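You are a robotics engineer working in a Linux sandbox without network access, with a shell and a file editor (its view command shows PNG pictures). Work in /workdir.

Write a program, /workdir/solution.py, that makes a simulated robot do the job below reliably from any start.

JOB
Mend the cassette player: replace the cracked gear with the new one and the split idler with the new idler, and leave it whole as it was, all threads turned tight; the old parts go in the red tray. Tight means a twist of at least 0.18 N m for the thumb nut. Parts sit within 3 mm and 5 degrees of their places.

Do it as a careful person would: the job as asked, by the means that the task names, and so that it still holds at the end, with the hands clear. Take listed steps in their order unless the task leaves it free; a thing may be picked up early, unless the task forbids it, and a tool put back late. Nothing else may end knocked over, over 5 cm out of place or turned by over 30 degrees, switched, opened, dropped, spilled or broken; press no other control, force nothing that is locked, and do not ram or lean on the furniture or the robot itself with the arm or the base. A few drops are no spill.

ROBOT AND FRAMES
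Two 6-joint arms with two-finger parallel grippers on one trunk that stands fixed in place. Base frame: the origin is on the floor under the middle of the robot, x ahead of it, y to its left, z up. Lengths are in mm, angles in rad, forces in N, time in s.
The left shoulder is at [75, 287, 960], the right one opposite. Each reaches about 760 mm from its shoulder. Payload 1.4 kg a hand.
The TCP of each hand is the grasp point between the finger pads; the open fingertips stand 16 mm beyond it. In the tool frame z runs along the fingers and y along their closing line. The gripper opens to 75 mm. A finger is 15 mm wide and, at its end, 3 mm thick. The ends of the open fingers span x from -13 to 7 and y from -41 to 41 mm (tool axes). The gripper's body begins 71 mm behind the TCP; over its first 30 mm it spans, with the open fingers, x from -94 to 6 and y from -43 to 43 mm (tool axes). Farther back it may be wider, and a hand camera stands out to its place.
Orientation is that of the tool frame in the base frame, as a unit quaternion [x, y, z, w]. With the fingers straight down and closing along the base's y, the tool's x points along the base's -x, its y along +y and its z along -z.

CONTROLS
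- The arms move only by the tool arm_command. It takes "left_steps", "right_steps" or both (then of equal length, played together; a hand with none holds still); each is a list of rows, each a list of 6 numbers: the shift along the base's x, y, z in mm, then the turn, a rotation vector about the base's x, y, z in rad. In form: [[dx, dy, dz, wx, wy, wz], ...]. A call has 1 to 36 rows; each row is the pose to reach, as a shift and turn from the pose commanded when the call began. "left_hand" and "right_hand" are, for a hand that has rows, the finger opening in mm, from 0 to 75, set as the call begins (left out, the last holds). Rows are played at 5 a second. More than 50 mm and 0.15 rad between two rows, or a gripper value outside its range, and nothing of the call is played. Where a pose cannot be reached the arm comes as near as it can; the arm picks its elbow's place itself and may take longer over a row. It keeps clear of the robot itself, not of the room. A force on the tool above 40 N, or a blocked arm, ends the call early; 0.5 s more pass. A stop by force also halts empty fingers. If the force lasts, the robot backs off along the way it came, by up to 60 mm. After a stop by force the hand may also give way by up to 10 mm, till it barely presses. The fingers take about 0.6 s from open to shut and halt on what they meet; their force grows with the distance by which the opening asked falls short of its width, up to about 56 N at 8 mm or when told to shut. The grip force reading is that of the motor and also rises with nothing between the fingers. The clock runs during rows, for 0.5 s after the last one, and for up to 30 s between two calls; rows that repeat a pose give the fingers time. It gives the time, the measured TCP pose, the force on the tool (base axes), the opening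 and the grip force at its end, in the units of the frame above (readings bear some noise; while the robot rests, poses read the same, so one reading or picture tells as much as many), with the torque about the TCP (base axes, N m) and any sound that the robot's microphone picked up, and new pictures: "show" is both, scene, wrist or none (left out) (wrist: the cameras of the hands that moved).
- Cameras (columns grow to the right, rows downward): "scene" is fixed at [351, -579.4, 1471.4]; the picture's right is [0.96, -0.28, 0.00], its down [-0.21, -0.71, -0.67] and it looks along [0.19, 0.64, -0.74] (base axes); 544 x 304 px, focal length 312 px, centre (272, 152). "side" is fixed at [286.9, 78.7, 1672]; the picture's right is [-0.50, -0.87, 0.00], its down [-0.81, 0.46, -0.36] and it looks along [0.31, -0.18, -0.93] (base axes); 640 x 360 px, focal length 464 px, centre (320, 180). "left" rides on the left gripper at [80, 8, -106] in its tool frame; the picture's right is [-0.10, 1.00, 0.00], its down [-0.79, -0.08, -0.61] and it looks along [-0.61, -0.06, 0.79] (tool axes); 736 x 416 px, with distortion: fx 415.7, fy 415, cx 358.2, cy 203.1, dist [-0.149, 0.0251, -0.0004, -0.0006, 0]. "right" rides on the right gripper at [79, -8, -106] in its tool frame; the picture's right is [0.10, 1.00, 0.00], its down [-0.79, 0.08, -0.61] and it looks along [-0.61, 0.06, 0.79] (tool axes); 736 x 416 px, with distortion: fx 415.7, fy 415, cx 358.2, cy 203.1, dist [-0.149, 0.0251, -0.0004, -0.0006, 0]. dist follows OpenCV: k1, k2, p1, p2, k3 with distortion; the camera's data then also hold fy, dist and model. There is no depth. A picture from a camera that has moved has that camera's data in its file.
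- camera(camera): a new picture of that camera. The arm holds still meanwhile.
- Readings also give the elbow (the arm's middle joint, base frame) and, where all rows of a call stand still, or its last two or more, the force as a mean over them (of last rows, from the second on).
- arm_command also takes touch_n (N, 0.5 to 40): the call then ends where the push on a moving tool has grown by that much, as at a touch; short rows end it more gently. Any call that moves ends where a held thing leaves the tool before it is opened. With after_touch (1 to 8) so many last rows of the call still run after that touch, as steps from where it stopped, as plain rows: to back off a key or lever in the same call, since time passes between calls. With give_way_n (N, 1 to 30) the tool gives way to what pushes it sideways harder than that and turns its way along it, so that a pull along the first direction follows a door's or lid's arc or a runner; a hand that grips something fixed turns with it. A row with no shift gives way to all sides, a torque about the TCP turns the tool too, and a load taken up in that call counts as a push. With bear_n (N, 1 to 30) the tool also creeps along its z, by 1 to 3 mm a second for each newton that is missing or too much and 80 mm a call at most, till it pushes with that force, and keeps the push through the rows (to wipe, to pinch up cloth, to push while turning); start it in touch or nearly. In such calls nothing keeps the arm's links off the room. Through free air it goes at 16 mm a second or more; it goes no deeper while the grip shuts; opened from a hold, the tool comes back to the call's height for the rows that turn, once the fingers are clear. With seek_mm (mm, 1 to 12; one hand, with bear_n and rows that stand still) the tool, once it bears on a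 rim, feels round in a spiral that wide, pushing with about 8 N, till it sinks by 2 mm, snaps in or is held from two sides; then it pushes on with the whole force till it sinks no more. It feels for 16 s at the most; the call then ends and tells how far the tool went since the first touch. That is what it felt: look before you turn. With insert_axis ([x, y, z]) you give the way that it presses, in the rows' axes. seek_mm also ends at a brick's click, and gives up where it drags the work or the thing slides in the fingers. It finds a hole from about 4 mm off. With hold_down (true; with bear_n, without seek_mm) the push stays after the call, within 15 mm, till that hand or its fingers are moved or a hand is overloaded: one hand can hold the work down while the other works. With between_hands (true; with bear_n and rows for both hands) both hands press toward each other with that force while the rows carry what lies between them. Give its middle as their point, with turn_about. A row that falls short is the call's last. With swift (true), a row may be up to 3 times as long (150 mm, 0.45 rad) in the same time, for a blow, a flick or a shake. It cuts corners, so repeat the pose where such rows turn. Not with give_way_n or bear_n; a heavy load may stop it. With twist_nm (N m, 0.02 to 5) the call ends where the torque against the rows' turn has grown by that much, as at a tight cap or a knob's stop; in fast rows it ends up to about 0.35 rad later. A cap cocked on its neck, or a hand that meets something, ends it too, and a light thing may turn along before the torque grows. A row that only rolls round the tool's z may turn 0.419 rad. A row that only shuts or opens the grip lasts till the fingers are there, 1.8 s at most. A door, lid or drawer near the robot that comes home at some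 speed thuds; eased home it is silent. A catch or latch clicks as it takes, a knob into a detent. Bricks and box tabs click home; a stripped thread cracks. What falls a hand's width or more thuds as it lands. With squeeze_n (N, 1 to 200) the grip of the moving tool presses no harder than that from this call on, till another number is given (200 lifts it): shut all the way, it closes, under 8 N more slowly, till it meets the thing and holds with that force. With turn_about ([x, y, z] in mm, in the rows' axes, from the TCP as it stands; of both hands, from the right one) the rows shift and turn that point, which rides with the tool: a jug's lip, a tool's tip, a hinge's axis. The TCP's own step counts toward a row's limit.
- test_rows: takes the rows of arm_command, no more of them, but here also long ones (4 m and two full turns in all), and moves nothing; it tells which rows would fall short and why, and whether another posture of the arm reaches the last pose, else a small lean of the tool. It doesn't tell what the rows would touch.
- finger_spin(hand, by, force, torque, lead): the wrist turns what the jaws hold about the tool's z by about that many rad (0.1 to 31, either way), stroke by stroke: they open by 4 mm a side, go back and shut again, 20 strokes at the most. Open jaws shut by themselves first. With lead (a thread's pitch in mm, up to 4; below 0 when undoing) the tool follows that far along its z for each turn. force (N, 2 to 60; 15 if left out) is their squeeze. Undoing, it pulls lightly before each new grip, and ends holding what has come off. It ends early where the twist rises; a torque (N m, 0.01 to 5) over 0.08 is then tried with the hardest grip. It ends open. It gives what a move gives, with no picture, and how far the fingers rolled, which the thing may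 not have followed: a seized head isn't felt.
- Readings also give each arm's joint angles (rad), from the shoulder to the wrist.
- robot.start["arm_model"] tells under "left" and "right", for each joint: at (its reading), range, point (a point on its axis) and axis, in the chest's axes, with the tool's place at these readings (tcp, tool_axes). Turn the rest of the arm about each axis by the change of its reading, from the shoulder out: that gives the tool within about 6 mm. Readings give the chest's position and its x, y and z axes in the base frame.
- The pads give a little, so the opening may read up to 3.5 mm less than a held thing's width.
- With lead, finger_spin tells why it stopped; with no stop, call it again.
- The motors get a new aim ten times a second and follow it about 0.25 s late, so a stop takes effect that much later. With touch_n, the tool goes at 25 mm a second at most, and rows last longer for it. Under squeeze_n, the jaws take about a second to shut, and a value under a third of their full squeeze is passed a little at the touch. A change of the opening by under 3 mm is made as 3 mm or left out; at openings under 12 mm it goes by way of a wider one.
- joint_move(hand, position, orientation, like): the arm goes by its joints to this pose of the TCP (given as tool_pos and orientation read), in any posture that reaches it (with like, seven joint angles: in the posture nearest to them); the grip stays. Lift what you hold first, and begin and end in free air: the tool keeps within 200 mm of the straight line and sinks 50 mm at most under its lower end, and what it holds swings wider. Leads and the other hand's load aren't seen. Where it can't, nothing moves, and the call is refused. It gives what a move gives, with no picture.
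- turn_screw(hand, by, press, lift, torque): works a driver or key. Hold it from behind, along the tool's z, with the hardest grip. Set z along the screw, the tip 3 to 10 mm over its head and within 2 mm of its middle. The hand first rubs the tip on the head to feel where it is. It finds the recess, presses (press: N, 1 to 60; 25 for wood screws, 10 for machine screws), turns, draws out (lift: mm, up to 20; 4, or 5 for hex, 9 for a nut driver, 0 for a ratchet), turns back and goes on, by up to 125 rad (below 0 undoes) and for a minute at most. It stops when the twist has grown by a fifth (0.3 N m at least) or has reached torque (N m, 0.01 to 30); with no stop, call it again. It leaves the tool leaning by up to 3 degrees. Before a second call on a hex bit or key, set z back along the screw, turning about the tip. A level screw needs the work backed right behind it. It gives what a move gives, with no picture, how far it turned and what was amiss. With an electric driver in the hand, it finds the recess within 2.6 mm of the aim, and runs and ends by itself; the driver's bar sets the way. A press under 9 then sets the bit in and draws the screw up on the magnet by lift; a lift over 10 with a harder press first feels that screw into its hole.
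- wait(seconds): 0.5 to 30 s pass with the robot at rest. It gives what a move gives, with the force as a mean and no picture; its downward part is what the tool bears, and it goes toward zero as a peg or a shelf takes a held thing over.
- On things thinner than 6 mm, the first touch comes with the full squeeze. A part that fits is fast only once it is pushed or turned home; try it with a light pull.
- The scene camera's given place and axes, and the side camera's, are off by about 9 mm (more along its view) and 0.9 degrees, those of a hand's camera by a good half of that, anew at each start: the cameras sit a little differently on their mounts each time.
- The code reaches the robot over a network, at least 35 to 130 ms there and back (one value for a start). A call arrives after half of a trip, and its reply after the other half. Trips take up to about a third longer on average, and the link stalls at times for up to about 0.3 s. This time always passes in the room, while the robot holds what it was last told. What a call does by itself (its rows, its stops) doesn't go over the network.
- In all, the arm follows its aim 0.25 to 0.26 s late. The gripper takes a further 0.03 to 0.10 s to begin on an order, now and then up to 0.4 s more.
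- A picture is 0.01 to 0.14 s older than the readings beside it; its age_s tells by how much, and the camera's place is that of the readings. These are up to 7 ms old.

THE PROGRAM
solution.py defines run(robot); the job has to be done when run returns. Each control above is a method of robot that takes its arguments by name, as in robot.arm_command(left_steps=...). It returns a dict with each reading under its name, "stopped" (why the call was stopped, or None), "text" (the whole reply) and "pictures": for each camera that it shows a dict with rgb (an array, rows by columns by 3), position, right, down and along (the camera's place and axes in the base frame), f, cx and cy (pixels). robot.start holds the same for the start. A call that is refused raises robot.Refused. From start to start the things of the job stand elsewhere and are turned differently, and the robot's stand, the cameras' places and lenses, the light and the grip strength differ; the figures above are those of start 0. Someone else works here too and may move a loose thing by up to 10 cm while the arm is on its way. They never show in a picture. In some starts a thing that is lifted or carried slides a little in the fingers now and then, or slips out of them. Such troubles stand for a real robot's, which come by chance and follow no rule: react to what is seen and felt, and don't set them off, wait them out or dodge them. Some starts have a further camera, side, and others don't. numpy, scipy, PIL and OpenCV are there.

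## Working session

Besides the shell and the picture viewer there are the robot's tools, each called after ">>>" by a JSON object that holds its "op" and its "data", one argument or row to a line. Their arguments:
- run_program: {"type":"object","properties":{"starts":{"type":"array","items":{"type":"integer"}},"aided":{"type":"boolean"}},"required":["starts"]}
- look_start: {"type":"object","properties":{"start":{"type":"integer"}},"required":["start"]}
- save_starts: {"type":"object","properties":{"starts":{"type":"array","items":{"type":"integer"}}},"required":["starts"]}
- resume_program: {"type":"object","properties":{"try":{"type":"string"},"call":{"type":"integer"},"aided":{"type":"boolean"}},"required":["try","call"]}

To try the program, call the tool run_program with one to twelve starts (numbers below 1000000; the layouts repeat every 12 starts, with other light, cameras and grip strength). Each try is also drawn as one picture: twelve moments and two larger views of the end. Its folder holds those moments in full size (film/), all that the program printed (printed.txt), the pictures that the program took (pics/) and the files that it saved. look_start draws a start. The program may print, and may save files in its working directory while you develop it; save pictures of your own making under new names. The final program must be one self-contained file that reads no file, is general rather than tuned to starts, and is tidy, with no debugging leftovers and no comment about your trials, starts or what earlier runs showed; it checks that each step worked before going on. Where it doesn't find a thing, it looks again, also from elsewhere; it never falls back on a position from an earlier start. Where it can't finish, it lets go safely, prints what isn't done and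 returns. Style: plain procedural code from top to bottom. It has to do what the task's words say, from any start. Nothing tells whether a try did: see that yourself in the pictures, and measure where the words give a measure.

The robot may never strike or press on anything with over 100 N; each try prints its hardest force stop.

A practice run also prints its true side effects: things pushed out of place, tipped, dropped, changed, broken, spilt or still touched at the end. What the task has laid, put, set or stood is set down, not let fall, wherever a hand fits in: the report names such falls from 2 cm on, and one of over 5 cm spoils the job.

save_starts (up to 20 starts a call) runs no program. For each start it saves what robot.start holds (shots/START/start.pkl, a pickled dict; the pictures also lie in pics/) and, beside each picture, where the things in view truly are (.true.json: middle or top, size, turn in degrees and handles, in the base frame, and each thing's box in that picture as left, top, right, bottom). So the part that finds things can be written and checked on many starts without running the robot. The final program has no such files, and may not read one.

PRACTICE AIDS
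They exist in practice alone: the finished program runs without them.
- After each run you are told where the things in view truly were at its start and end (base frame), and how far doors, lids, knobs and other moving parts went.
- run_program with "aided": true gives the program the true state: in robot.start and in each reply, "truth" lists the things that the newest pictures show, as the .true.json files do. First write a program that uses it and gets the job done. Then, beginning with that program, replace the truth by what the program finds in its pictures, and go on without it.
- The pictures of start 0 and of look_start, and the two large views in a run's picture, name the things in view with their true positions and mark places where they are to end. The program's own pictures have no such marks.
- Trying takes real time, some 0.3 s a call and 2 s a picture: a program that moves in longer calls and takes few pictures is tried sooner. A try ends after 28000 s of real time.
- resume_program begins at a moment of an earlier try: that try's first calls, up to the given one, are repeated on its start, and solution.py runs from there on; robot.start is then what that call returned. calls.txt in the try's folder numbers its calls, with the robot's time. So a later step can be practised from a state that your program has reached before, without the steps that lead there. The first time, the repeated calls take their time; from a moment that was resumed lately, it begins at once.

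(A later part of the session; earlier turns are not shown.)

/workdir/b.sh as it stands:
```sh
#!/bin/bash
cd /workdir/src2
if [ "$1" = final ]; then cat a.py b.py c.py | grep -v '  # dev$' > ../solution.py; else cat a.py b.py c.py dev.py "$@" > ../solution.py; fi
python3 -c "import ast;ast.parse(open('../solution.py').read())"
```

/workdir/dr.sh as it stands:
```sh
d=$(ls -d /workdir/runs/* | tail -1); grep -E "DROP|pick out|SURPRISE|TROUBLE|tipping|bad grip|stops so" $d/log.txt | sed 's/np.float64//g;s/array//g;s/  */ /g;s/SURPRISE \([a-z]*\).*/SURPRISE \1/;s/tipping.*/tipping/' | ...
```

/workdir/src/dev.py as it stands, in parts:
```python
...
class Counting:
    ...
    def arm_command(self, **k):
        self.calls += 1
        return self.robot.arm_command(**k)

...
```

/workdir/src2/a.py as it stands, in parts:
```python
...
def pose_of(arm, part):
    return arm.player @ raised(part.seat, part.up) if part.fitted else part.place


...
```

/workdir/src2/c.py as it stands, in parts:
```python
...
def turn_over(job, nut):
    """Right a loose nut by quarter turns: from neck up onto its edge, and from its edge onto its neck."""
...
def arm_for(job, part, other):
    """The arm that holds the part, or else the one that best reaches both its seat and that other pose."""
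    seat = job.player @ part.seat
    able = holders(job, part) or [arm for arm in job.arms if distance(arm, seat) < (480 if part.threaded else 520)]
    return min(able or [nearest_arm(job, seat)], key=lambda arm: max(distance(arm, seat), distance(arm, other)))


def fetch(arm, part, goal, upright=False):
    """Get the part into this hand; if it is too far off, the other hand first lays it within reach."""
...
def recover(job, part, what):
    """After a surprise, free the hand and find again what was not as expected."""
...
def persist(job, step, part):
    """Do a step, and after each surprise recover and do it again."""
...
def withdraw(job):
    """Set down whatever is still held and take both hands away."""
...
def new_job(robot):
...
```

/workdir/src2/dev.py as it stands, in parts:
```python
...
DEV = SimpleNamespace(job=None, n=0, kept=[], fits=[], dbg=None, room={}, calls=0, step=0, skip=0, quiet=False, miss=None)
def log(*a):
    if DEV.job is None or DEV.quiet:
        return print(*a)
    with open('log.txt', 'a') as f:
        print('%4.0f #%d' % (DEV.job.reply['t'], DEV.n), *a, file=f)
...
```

```bash
cd /workdir; ./dr.sh; grep -E " lie " runs/034_start19/log.txt | cut -c1-120 | head -30
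```

```text
 389 #89 DROP 0 [ 364.2 -135. ] v 142 [([319.0, -206.0, 747.0], 0)]
 389 #89 SURPRISE part
 396 #95 pick out outer thumb nut [('0.38', ([328.8, -20.2, 765.8])), ('0.34', ([332.1, 21.7, 766.2])), ('0.28', ([333.8, 43.5, 76
 399 #98 pick out outer thumb nut [('0.49', ([ 316. , -190.6, 739.9])), ('0.32', ([331.9, -46.7, 766.2])), ('0.20', ([335.2, -69.5
 404 #102 pick out outer thumb nut [('0.62', ([ 312.9, -197.8, 740. ])), ('0.62', ([ 313. , -200.1, 739.5])), ('0.45', ([331.5, 30
 436 #107 DROP 1 [ 360.2 -145.5] v 61 [([356.0, -120.0, 747.0], 0)]
 436 #107 SURPRISE part
 440 #112 pick out outer thumb nut [('0.65', ([ 346.3, -113.3, 740.2])), ('0.62', ([ 346.5, -112.2, 740. ])), ('0.37', ([ 249.2, -
 474 #117 DROP 2 [ 365. -153.4] v 81 [([368.0, -149.0, 747.0], 180)]
 474 #117 SURPRISE part
 480 #122 pick out outer thumb nut [('0.62', ([ 357.4, -141.1, 740. ])), ('0.59', ([ 357.8, -141.3, 739.1])), ('0.37', ([324.4, -4
 485 #136 SURPRISE lie
 488 #136 tipping
 638 #167 DROP 3 [ 360.6 -138.2] v 68 [([378.0, -185.0, 747.0], 0)]
 638 #167 SURPRISE part
 642 #171 pick out outer thumb nut [('0.79', ([ 370.5, -175.7, 738.4])), ('0.62', ([ 369.6, -175.9, 740. ])), ('0.39', ([322.5, -6
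 674 #176 DROP 4 [ 356.7 -145.9] v 39 [([390.0, -163.0, 747.0], 180)]
 674 #176 SURPRISE part
 678 #181 pick out outer thumb nut [('0.62', ([ 380. , -155.6, 740. ])), ('0.59', ([ 380.5, -155.8, 739. ])), ('0.41', ([323.8, -6
 684 #195 SURPRISE lie
 686 #195 tipping
 835 #226 DROP 5 [ 369. -148.4] v 147 [([465.0, -167.0, 751.0], 0)]
 835 #226 SURPRISE part
 839 #227 pick out outer thumb nut [('0.62', ([ 458.8, -155. , 744. ])), ('0.60', ([ 454.8, -156.2, 742.7]))]
 875 #244 DROP 6 [ 373.2 -139.5] v 42 [([403.0, -144.0, 747.0], 0)]
 875 #244 SURPRISE part
 880 #249 pick out outer thumb nut [('0.71', ([ 392.9, -134.1, 740.1])), ('0.62', ([ 394.6, -137.7, 740. ])), ('0.37', ([322.4, -6
 916 #266 DROP 7 [ 357.2 -134.6] v 17 [([376.0, -144.0, 747.0], 0)]
 916 #266 SURPRISE part
 921 #270 pick out outer thumb nut [('0.63', ([ 366.7, -134.8, 739.9])), ('0.62', ([ 366.8, -135.6, 740. ])), ('0.34', ([322.4, -6
 362 #86    lie [('upright', '0.79'), ('neck up', '0.57')]
 409 #104    lie [('upright', '0.85'), ('neck up', '0.60')]
 447 #114    lie [('upright', '0.85'), ('neck up', '0.61')]
 485 #136    lie [('upright', '0.58'), ('neck up', '0.80'), ('on edge', '0.49')]
 485 #136 SURPRISE lie tip [134.4 -43.6  48. ] ax [0.1 0.3] yaw 88 q2 1.81 q5 0.49 w 39.1 F [1.6, -0.7, -0.1] Mz 0.0 lea
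 499 #150    lie [('upright', '0.59'), ('neck up', '0.75'), ('on edge', '0.45')]
 612 #164    lie [('upright', '0.85'), ('neck up', '0.59')]
 648 #173    lie [('upright', '0.85'), ('neck up', '0.57')]
 684 #195    lie [('upright', '0.56'), ('neck up', '0.85'), ('on edge', '0.53')]
 684 #195 SURPRISE lie tip [149.4 -19.7  45.8] ax [-0.   5.6] yaw 92 q2 1.84 q5 0.37 w 39.1 F [0.6, 0.6, 1.4] Mz 0.02 le
 697 #209    lie [('upright', '0.62'), ('neck up', '0.87'), ('on edge', '0.53')]
 810 #223    lie [('upright', '0.85'), ('neck up', '0.60')]
 846 #241    lie [('upright', '0.73'), ('neck up', '0.59'), ('on edge', '0.57')]
 886 #263    lie [('upright', '0.74'), ('neck up', '0.49'), ('on edge', '0.47')]
 927 #284    lie [('upright', '0.76'), ('neck up', '0.52'), ('on edge', '0.49')]
```

```bash
cd /workdir; cat > src2/x_edge.py <<'E'

def _run(robot):
    job = new_job(robot)
    DEV.skip = 0
    part = job.nuts[0]
    def get(job, part):
        if part.lie != 'upright':
            turn_over(job, part)
        arm = arm_for(job, part, pose_of(arm_for(job, part, job.player), part))
        fetch(arm, part, job.player @ part.seat)
    def truth():
        r = job.reply = robot.arm_command(right_steps=[[0] * 6] * 8, show='scene')
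        return [(t['centre'], t['tilt'], t['yaw']) for t in r['truth'] if t['name'].split()[-1] == part.name.split()[-1] and t['centre'][2] < 800 or t['name'] == part.name]
    persist(job, get, part)
    for k in range(2):
        part.lie = 'on edge'
        turn_over(job, part)
        log('DROP', k, truth())
        recover(job, part, 'part')
        persist(job, get, part)
    withdraw(job)
E
./b.sh x_edge.py
```

```text
(no output)
```

>>> {"op": "resume_program", "data": {
  "try": "030_start19",
  "call": 196,
  "aided": true
}}

```text
start 19: the program ran to its end; ended at 810 s after 347 calls; force stops 0; side effects: none; picture: runs/035_start19/film.png
truly, at the start (base frame, mm): cassette player middle [487.0, 50.0, 776.0], turned -96.0 degrees; gear middle [410.0, 265.0, 748.0], turned -90.0 degrees; idler middle [491.0, 288.0, 748.0], turned -19.0 degrees; reel wheel middle [492.0, 14.0, 782.0], turned -96.0 degrees; bridge bar middle [492.0, 14.0, 797.0], turned -96.0 degrees; thumb nut middle [499.0, 79.0, 808.0], turned -96.0 degrees; thumb nut middle [485.0, -50.0, 808.0], turned -96.0 degrees; cracked gear middle [473.0, 41.0, 777.0], turned -96.0 degrees; split idler middle [510.0, -8.0, 777.0], turned -96.0 degrees; deck scrap top [496.0, -219.0, 744.0], turned -95.0 degrees; red tray middle [496.0, -219.0, 752.0], turned -95.0 degrees; blue tray middle [475.0, 285.0, 746.0], turned -90.0 degrees
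truly, at the end (base frame, mm): cassette player middle [417.0, 17.0, 776.0], turned -96.0 degrees; gear middle [410.0, 265.0, 748.0], turned -90.0 degrees; idler middle [491.0, 288.0, 748.0], turned -19.0 degrees; reel wheel middle [422.0, -19.0, 782.0], turned -96.0 degrees; bridge bar middle [422.0, -19.0, 797.0], turned -96.0 degrees; thumb nut middle [429.0, 46.0, 808.0], turned -96.0 degrees; thumb nut middle [372.0, -151.0, 747.0], turned -162.0 degrees; cracked gear middle [403.0, 7.0, 777.0], turned -96.0 degrees; split idler middle [441.0, -41.0, 777.0], turned -96.0 degrees; deck scrap top [496.0, -219.0, 744.0], turned -95.0 degrees; blue tray middle [475.0, 285.0, 746.0], turned -90.0 degrees; red tray middle [496.0, -219.0, 752.0], turned -95.0 degrees; orange t-shirt middle [591.0, 533.0, 781.0], its own corners (two of the hem, then the upper outer ends) [[590.0, 523.0, 783.0], [597.0, 526.0, 745.0], [610.0, 593.0, 745.0], [648.0, 491.0, 745.0]], the middle of its top edge [652.0, 538.0, 746.0], 17% lying open; yellow tub middle [610.0, -492.0, 762.0], turned -90.0 degrees; teal tray middle [600.0, 540.0, 746.0], turned -90.0 degrees
```

```bash
cd /workdir; ./dr.sh; grep -E " lie |tip (grip|open)|take " runs/035_start19/log.txt | cut -c1-140 | head -40
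```

```text
 384 #89 tipping
 445 #95 DROP 0 [([351.0, -288.0, 752.0], 90, -152.0)]
 445 #95 SURPRISE part
 450 #100 pick out outer thumb nut [('0.62', ([ 345.9, -278.8, 740. ])), ('0.34', ([ 344.3, -274.6, 740. ])), ('0.29', ([ 432.2, -
 456 #114 SURPRISE lie
 459 #114 tipping
 590 #142 tipping
 651 #148 DROP 1 [([383.0, -321.0, 752.0], 90, 28.0)]
 651 #148 SURPRISE part
 656 #153 pick out outer thumb nut [('0.62', ([ 380.2, -310.4, 740. ])), ('0.38', ([ 378.8, -307.5, 739.5])), ('0.35', ([ 541.6, -
 662 #167 SURPRISE lie
 665 #167 tipping
 356 #84 take outer thumb nut right pitch 0.0 cost 1.0 d 340 turn -0.5
 362 #86    lie [('upright', '0.80'), ('neck up', '0.56')]
 420 #93    tip grip [-0.1  0.2  3.6  0.3  0.4  0.1] ([342.0, -277.0, 747.0], 1)
 436 #95    tip open [ 1.  -2.1  2.7 -1.8 -0.9  0.3] ([351.0, -288.0, 752.0], 90)
 450 #100 take outer thumb nut right pitch 0.0 cost 0.9 d 284 turn -0.0
 456 #114    lie [('upright', '0.33'), ('neck up', '0.48'), ('on edge', '0.67')]
 456 #114 SURPRISE lie tip [273.  -48.4  44.9] ax [0.2 0.2] yaw 98 q2 2.04 q5 -0.04 w 39.1 F [-1.2, -0.7, 0.3] Mz 0.02 lead [-0.1 -0.4 -1.7 
 459 #114 take outer thumb nut right pitch 0.0 cost 4.7 d 285 turn -1.1
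 469 #128    lie [('upright', '0.33'), ('neck up', '0.50'), ('on edge', '0.89')]
 535 #135    tip grip [-0.4 -1.   3.4  0.3  0.3 -0.1] ([372.0, -307.0, 753.0], 90)
 551 #137    tip open [ 2.7 -2.2  1.6 -1.8 -0.7  0.3] ([382.0, -316.0, 747.0], 0)
 558 #137 take outer thumb nut right pitch 0.0 cost 1.0 d 315 turn -0.0
 565 #139    lie [('upright', '0.85'), ('neck up', '0.62')]
 626 #146    tip grip [-0.6 -0.6  3.8  0.7  0.3  0. ] ([372.0, -308.0, 747.0], 0)
 642 #148    tip open [ 4.  -3.7  2.3 -1.6 -0.8 -0.1] ([383.0, -321.0, 752.0], 90)
 656 #153 take outer thumb nut right pitch 0.0 cost 0.9 d 318 turn -0.0
 662 #167    lie [('upright', '0.34'), ('neck up', '0.50'), ('on edge', '0.75')]
 662 #167 SURPRISE lie tip [301.1  -9.9  45.2] ax [0.2 0.8] yaw 92 q2 1.87 q5 -0.04 w 39.1 F [-0.9, -0.7, 0.6] Mz 0.04 lead [-0.4  1.1 -2.6 
 665 #167 take outer thumb nut right pitch 0.0 cost 4.6 d 318 turn -1.0
 675 #181    lie [('upright', '0.27'), ('neck up', '0.43'), ('on edge', '0.87')]
 743 #188    tip grip [ 1.6  0.1  4.3  0.1  0.1 -0. ] ([372.0, -306.0, 752.0], 90)
 758 #190    tip open [ 1.1 -1.   2.  -1.3 -0.  -0. ] ([377.0, -314.0, 747.0], 0)
 765 #190 take outer thumb nut right pitch 0.0 cost 1.0 d 310 turn -0.0
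 771 #192    lie [('upright', '0.84'), ('neck up', '0.59')]
```

```bash
cd /workdir; ./b.sh x_drop.py; echo "outer_thumb_nut 5 7 player" > drop.txt
```

```text
(no output)
```

>>> {"op": "resume_program", "data": {
  "try": "030_start19",
  "call": 196,
  "aided": true
}}

```text
start 19: the program crashed; ended at 1006 s after 435 calls; force stops 0; side effects: none; picture: runs/036_start19/film.png
truly, at the start (base frame, mm): cassette player middle [487.0, 50.0, 776.0], turned -96.0 degrees; gear middle [410.0, 265.0, 748.0], turned -90.0 degrees; idler middle [491.0, 288.0, 748.0], turned -19.0 degrees; reel wheel middle [492.0, 14.0, 782.0], turned -96.0 degrees; bridge bar middle [492.0, 14.0, 797.0], turned -96.0 degrees; thumb nut middle [499.0, 79.0, 808.0], turned -96.0 degrees; thumb nut middle [485.0, -50.0, 808.0], turned -96.0 degrees; cracked gear middle [473.0, 41.0, 777.0], turned -96.0 degrees; split idler middle [510.0, -8.0, 777.0], turned -96.0 degrees; deck scrap top [496.0, -219.0, 744.0], turned -95.0 degrees; red tray middle [496.0, -219.0, 752.0], turned -95.0 degrees; blue tray middle [475.0, 285.0, 746.0], turned -90.0 degrees
truly, at the end (base frame, mm): cassette player middle [417.0, 17.0, 776.0], turned -96.0 degrees; gear middle [410.0, 265.0, 748.0], turned -90.0 degrees; idler middle [491.0, 288.0, 748.0], turned -19.0 degrees; reel wheel middle [423.0, -19.0, 782.0], turned -95.0 degrees; bridge bar middle [422.0, -19.0, 797.0], turned -96.0 degrees; thumb nut middle [429.0, 46.0, 808.0], turned -96.0 degrees; thumb nut middle [373.0, 3.0, 784.0], turned 143.0 degrees; cracked gear middle [403.0, 7.0, 778.0], turned -92.0 degrees; split idler middle [441.0, -41.0, 777.0], turned -96.0 degrees; deck scrap top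 [496.0, -219.0, 744.0], turned -95.0 degrees; blue tray middle [475.0, 285.0, 746.0], turned -90.0 degrees; red tray middle [496.0, -219.0, 752.0], turned -95.0 degrees; yellow tub middle [610.0, -492.0, 762.0], turned -90.0 degrees; orange t-shirt middle [591.0, 533.0, 781.0], its own corners (two of the hem, then the upper outer ends) [[590.0, 523.0, 783.0], [597.0, 526.0, 745.0], [610.0, 593.0, 745.0], [648.0, 491.0, 745.0]], the middle of its top edge [652.0, 538.0, 746.0], 17% lying open; teal tray middle [600.0, 540.0, 746.0], turned -90.0 degrees
Traceback (most recent call last):
  File "solution.py", line 1747, in run
    _run(robot)
    ~~~~^^^^^^^
  File "solution.py", line 1782, in _run
    persist(job, get, part)
    ~~~~~~~^^^^^^^^^^^^^^^^
  File "solution.py", line 1726, in persist
    return _persist(job, step, part)
  File "solution.py", line 1601, in persist
    recover(job, part, what)
    ~~~~~~~^^^^^^^^^^^^^^^^^
  File "solution.py", line 1592, in recover
    part.place = search(job, part, last)
                 ~~~~~~^^^^^^^^^^^^^^^^^
  File "solution.py", line 1056, in search
    raise Trouble(f'the {part.name} was not found')
<run_path>.Trouble: the outer thumb nut was not found
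```

```bash
cd /workdir; ./dr.sh 60; grep -E " lie \[|take " runs/036_start19/log.txt | cut -c1-110 | head -30
```

```text
 389 #89 DROP 0 [411.3 -83.1] v 43 [([450.0, -93.0, 779.0], 0)]
 389 #89 SURPRISE part
 396 #95 pick out outer thumb nut [('0.68', ([441.2, -83.3, 770.3])), ('0.62', ([442.1, -86.1, 772. ])), ('0.37', ([332.4, 21.8, 7
 417 #100 DROP 1 [388.1 61.7] v 7 [([373.0, 38.0, 785.0], 90)]
 417 #100 SURPRISE part
 426 #104 pick out outer thumb nut [('0.62', ([359.5, 46.6, 772. ])), ('0.42', ([357.7, 49. , 772.5])), ('0.33', ([331.9, 43.7, 76
 436 #118 SURPRISE lie
 439 #118 tipping
 462 #134 bad grip outer thumb nut tip [-59.4 -64.8 76. ] ax [-0.3 1.1] yaw -95 q2 1.43 q5 -2.05 w 0.0 F [3.5, 3.5, -0.8] Mz 0.01 
 462 #134 SURPRISE part
 473 #138 pick out outer thumb nut [('0.35', ([332.2, 41.6, 765.8])), ('0.34', ([330.6, 21.5, 766. ])), ('0.34', ([331.3, 66. , 76
 476 #140 pick out outer thumb nut [('0.43', ([327. , -9.9, 765.5])), ('0.37', ([324.9, -53. , 765.7]))]
 481 #143 pick out outer thumb nut [('0.45', ([462. , 27.8, 772.1])), ('0.24', ([411. , 98.1, 772. ])), ('0.21', ([338.9, 66. , 76
 484 #146 pick out outer thumb nut [('0.57', ([360.2, 45.6, 771.4])), ('0.45', ([159.7, -64.3, 739.3])), ('0.15', ([404. , 99.5, 7
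 487 #148 pick out outer thumb nut [('0.34', ([238.5, 80.2, 740.1])), ('0.31', ([ 237.3, -105.5, 739.1]))]
 491 #153 pick out outer thumb nut [('0.46', ([357.9, 48.1, 772.7])), ('0.33', ([412.6, -91.6, 772.6])), ('0.32', ([334.9, 44.9, 7
 494 #157 pick out outer thumb nut [('0.62', ([360.1, 45.3, 772. ])), ('0.41', ([463.3, 27.6, 771.9])), ('0.24', ([435. , -94.2, 7
 505 #171 SURPRISE lie
 508 #171 tipping
 635 #199 DROP 2 [437.3 59. ] v 35 [([353.0, 16.0, 777.0], 161)]
 635 #199 SURPRISE part
 639 #204 pick out outer thumb nut [('0.63', ([341.6, 25.2, 764.7])), ('0.62', ([340.6, 22.4, 766. ])), ('0.38', ([327.3, -38.1, 7
 645 #218 SURPRISE lie
 648 #218 tipping
 659 #232 SURPRISE lie
 685 #249 DROP 3 [429.8 -14. ] v 127 [([376.0, 31.0, 779.0], 180)]
 685 #249 SURPRISE part
 689 #253 pick out outer thumb nut [('0.62', ([359.9, 37.5, 772. ])), ('0.60', ([363.6, 38.8, 769.6])), ('0.48', ([461.4, 29.1, 77
 696 #267 SURPRISE lie
 699 #267 tipping
 842 #298 DROP 4 [392. -3.] v 9 [([373.0, 3.0, 784.0], 152)]
 842 #298 SURPRISE part
 846 #303 pick out outer thumb nut [('0.62', ([357.2, 12.9, 772. ])), ('0.54', ([362. , 12.9, 770.8])), ('0.37', ([327.7, -17.8, 7
 851 #317 SURPRISE part
 860 #321 pick out outer thumb nut [('0.51', ([462.2, 26.5, 771.2])), ('0.40', ([326.1, -46.9, 765.8])), ('0.35', ([332.7, 65.6, 7
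 864 #325 pick out outer thumb nut [('0.48', ([330.8, 34.4, 765.7])), ('0.46', ([328.9, 11.5, 765.7])), ('0.36', ([324.6, -10.4, 7
 868 #329 pick out outer thumb nut [('0.64', ([362.4, 10.9, 771.5])), ('0.43', ([462. , 26.1, 771.4])), ('0.32', ([338.6, 61.8, 76
 878 #343 SURPRISE part
 888 #347 pick out outer thumb nut [('0.62', ([356.1, 13.1, 772. ])), ('0.52', ([461.7, 27. , 772. ])), ('0.35', ([333.5, 62.1, 76
 898 #361 SURPRISE part
 907 #364 pick out outer thumb nut [('0.51', ([461.6, 26.5, 771.6])), ('0.33', ([330.1, 39.2, 765.6])), ('0.33', ([325.4, -46.4, 7
 910 #368 pick out outer thumb nut [('0.49', ([326.3, -9.9, 765.8])), ('0.49', ([328. , 12.1, 765.7])), ('0.44', ([329.9, 34.8, 76
 914 #371 pick out outer thumb nut [('0.44', ([461.9, 26.6, 771.6])), ('0.30', ([339.1, 41.8, 766.1])), ('0.23', ([340. , 65.2, 76
 917 #372 pick out outer thumb nut [('0.44', ([161.6, -85.1, 739.5]))]
 920 #375 pick out outer thumb nut [('0.37', ([239.1, 68.8, 741. ])), ('0.35', ([ 238.3, -123.9, 740.3])), ('0.25', ([237.9, 130.8
 924 #379 pick out outer thumb nut [('0.35', ([334.1, 40.8, 766.1])), ('0.34', ([334.7, 65.1, 765.1])), ('0.26', ([331.3, -45.4, 7
 928 #383 pick out outer thumb nut [('0.36', ([463.2, 27.2, 772.6])), ('0.36', ([ 454.1, -129.1, 741.6])), ('0.26', ([ 438.2, -102
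 931 #386 pick out outer thumb nut [('0.47', ([465.9, 122.5, 771.9])), ('0.30', ([ 574.4, -162.6, 740.5])), ('0.29', ([462.8, 70.4
 935 #389 pick out outer thumb nut [('0.39', ([463.6, 27.5, 772.7])), ('0.24', ([347.6, 63.1, 766.2])), ('0.23', ([340.4, -44.3, 7
 938 #390 pick out outer thumb nut [('0.27', ([408.2, 102.7, 772.4]))]
 942 #393 pick out outer thumb nut [('0.42', ([458.1, 125.1, 772.2])), ('0.36', ([435.9, 92.8, 772. ])), ('0.29', ([405.6, 97.6, 7
 946 #394 pick out outer thumb nut [('0.41', ([460.9, 136. , 772.3]))]
 951 #400 pick out outer thumb nut [('0.48', ([322.4, -67.4, 766.1])), ('0.39', ([ 245.8, -104.1, 739.7])), ('0.39', ([245.5, -29.
 954 #405 pick out outer thumb nut [('0.50', ([248.5, -52.8, 739.8])), ('0.45', ([250.8, -91.6, 740.7])), ('0.39', ([ 214.4, -144.
 958 #409 pick out outer thumb nut [('0.38', ([324.7, -40.4, 766.1])), ('0.38', ([323.9, -62. , 765.2])), ('0.30', ([323.9, -85. ,
 963 #413 pick out outer thumb nut [('0.36', ([460.7, 80.4, 771.8])), ('0.23', ([408.4, 100.4, 771.9])), ('0.20', ([450.3, 49.7, 7
 966 #414 pick out outer thumb nut [('0.23', ([466.4, 126.4, 771.9]))]
 970 #418 pick out outer thumb nut [('0.33', ([344.1, 76.2, 766.1])), ('0.33', ([395.2, 71.7, 772.9])), ('0.27', ([457.4, 53.1, 77
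 976 #422 pick out outer thumb nut [('0.48', ([329.8, -45.3, 766.4])), ('0.29', ([410. , -87.1, 771.6])), ('0.27', ([433.2, -57. ,
 979 #426 pick out outer thumb nut [('0.39', ([410.2, -91.8, 771.7])), ('0.33', ([405.7, -61.2, 772.7])), ('0.32', ([340.9, -77.6,
  File "solution.py", line 1056, in search
    raise Trouble(f'the {part.name} was not found')
<run_path>.Trouble: the outer thumb nut was not found
 356 #84 take outer thumb nut right pitch 0.0 cost 1.0 d 340 turn -0.5
 362 #86    lie [('upright', '0.80'), ('neck up', '0.57')]
 396 #95 take outer thumb nut right pitch 0.0 cost 2.0 d 436 turn -0.2
 402 #97    lie [('upright', '0.79'), ('neck up', '0.56')]
 429 #104 take outer thumb nut right pitch 0.0 cost 1.5 d 456 turn 1.2
 436 #118    lie [('upright', '0.35'), ('neck up', '0.51'), ('on edge', '0.64')]
 439 #118 take outer thumb nut right pitch 0.0 cost 1.2 d 456 turn 1.6
 448 #132    lie [('upright', '0.39'), ('neck up', '0.54'), ('on edge', '0.67')]
 497 #157 take outer thumb nut right pitch 0.0 cost 1.5 d 455 turn 1.2
 505 #171    lie [('upright', '0.38'), ('neck up', '0.50'), ('on edge', '0.65')]
 508 #171 take outer thumb nut right pitch 0.2 cost 3.9 d 456 turn -1.5
 520 #185    lie [('upright', '0.41'), ('neck up', '0.56'), ('on edge', '0.89')]
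 601 #194 take outer thumb nut right pitch 0.0 cost 1.1 d 279 turn -0.0
 608 #196    lie [('upright', '0.85'), ('neck up', '0.59')]
 639 #204 take outer thumb nut right pitch 0.0 cost 2.0 d 428 turn -0.9
 645 #218    lie [('upright', '0.56'), ('neck up', '0.59'), ('on edge', '0.43')]
 648 #218 take outer thumb nut right pitch 0.1 cost 2.3 d 428 turn -0.9
 659 #232    lie [('upright', '0.63'), ('neck up', '0.58'), ('on edge', '0.49')]
 662 #232 take outer thumb nut right pitch 0.1 cost 2.7 d 429 turn -1.1
 666 #246    lie [('upright', '0.69'), ('neck up', '0.57'), ('on edge', '0.48')]
 689 #253 take outer thumb nut right pitch 0.0 cost 1.8 d 449 turn 1.5
 696 #267    lie [('upright', '0.37'), ('neck up', '0.77'), ('on edge', '0.45')]
 699 #267 take outer thumb nut right pitch 0.0 cost 0.8 d 453 turn 1.5
 710 #281    lie [('upright', '0.45'), ('neck up', '0.75'), ('on edge', '0.46')]
 810 #293 take outer thumb nut right pitch 0.0 cost 1.1 d 283 turn -0.0
 816 #295    lie [('upright', '0.84'), ('neck up', '0.61')]
 846 #303 take outer thumb nut right pitch 0.1 cost 2.6 d 428 turn -0.6
 851 #317    lie [('upright', '0.49'), ('neck up', '0.43'), ('on edge', '0.42')]
 871 #329 take outer thumb nut right pitch 0.1 cost 3.4 d 430 turn -0.6
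 878 #343    lie [('upright', '0.47'), ('neck up', '0.48'), ('on edge', '0.44')]
```

```bash
cd /workdir; ls runs | tail -3; ./b.sh; tail -3 solution.py; cp -r src2 src2_bak036; cd runs/036_start19; python3 - <<'E'
import cv2,numpy as np
ims=[cv2.resize(cv2.imread('d%03d.jpg'%n),(490,277)) for n in (118,132,218,232,317,343)]
cv2.imwrite('/workdir/v.png',np.vstack([np.hstack(ims[:3]),np.hstack(ims[3:])]))
E
```

```text
034_start19
035_start19
036_start19
    finally:
        log('END cpu %.0f calls %d pics %d' % (time.process_time() - t0, DEV.calls, len(DEV.kept)))
        pickle.dump(DEV.kept, open('kept.pkl', 'wb'))
```

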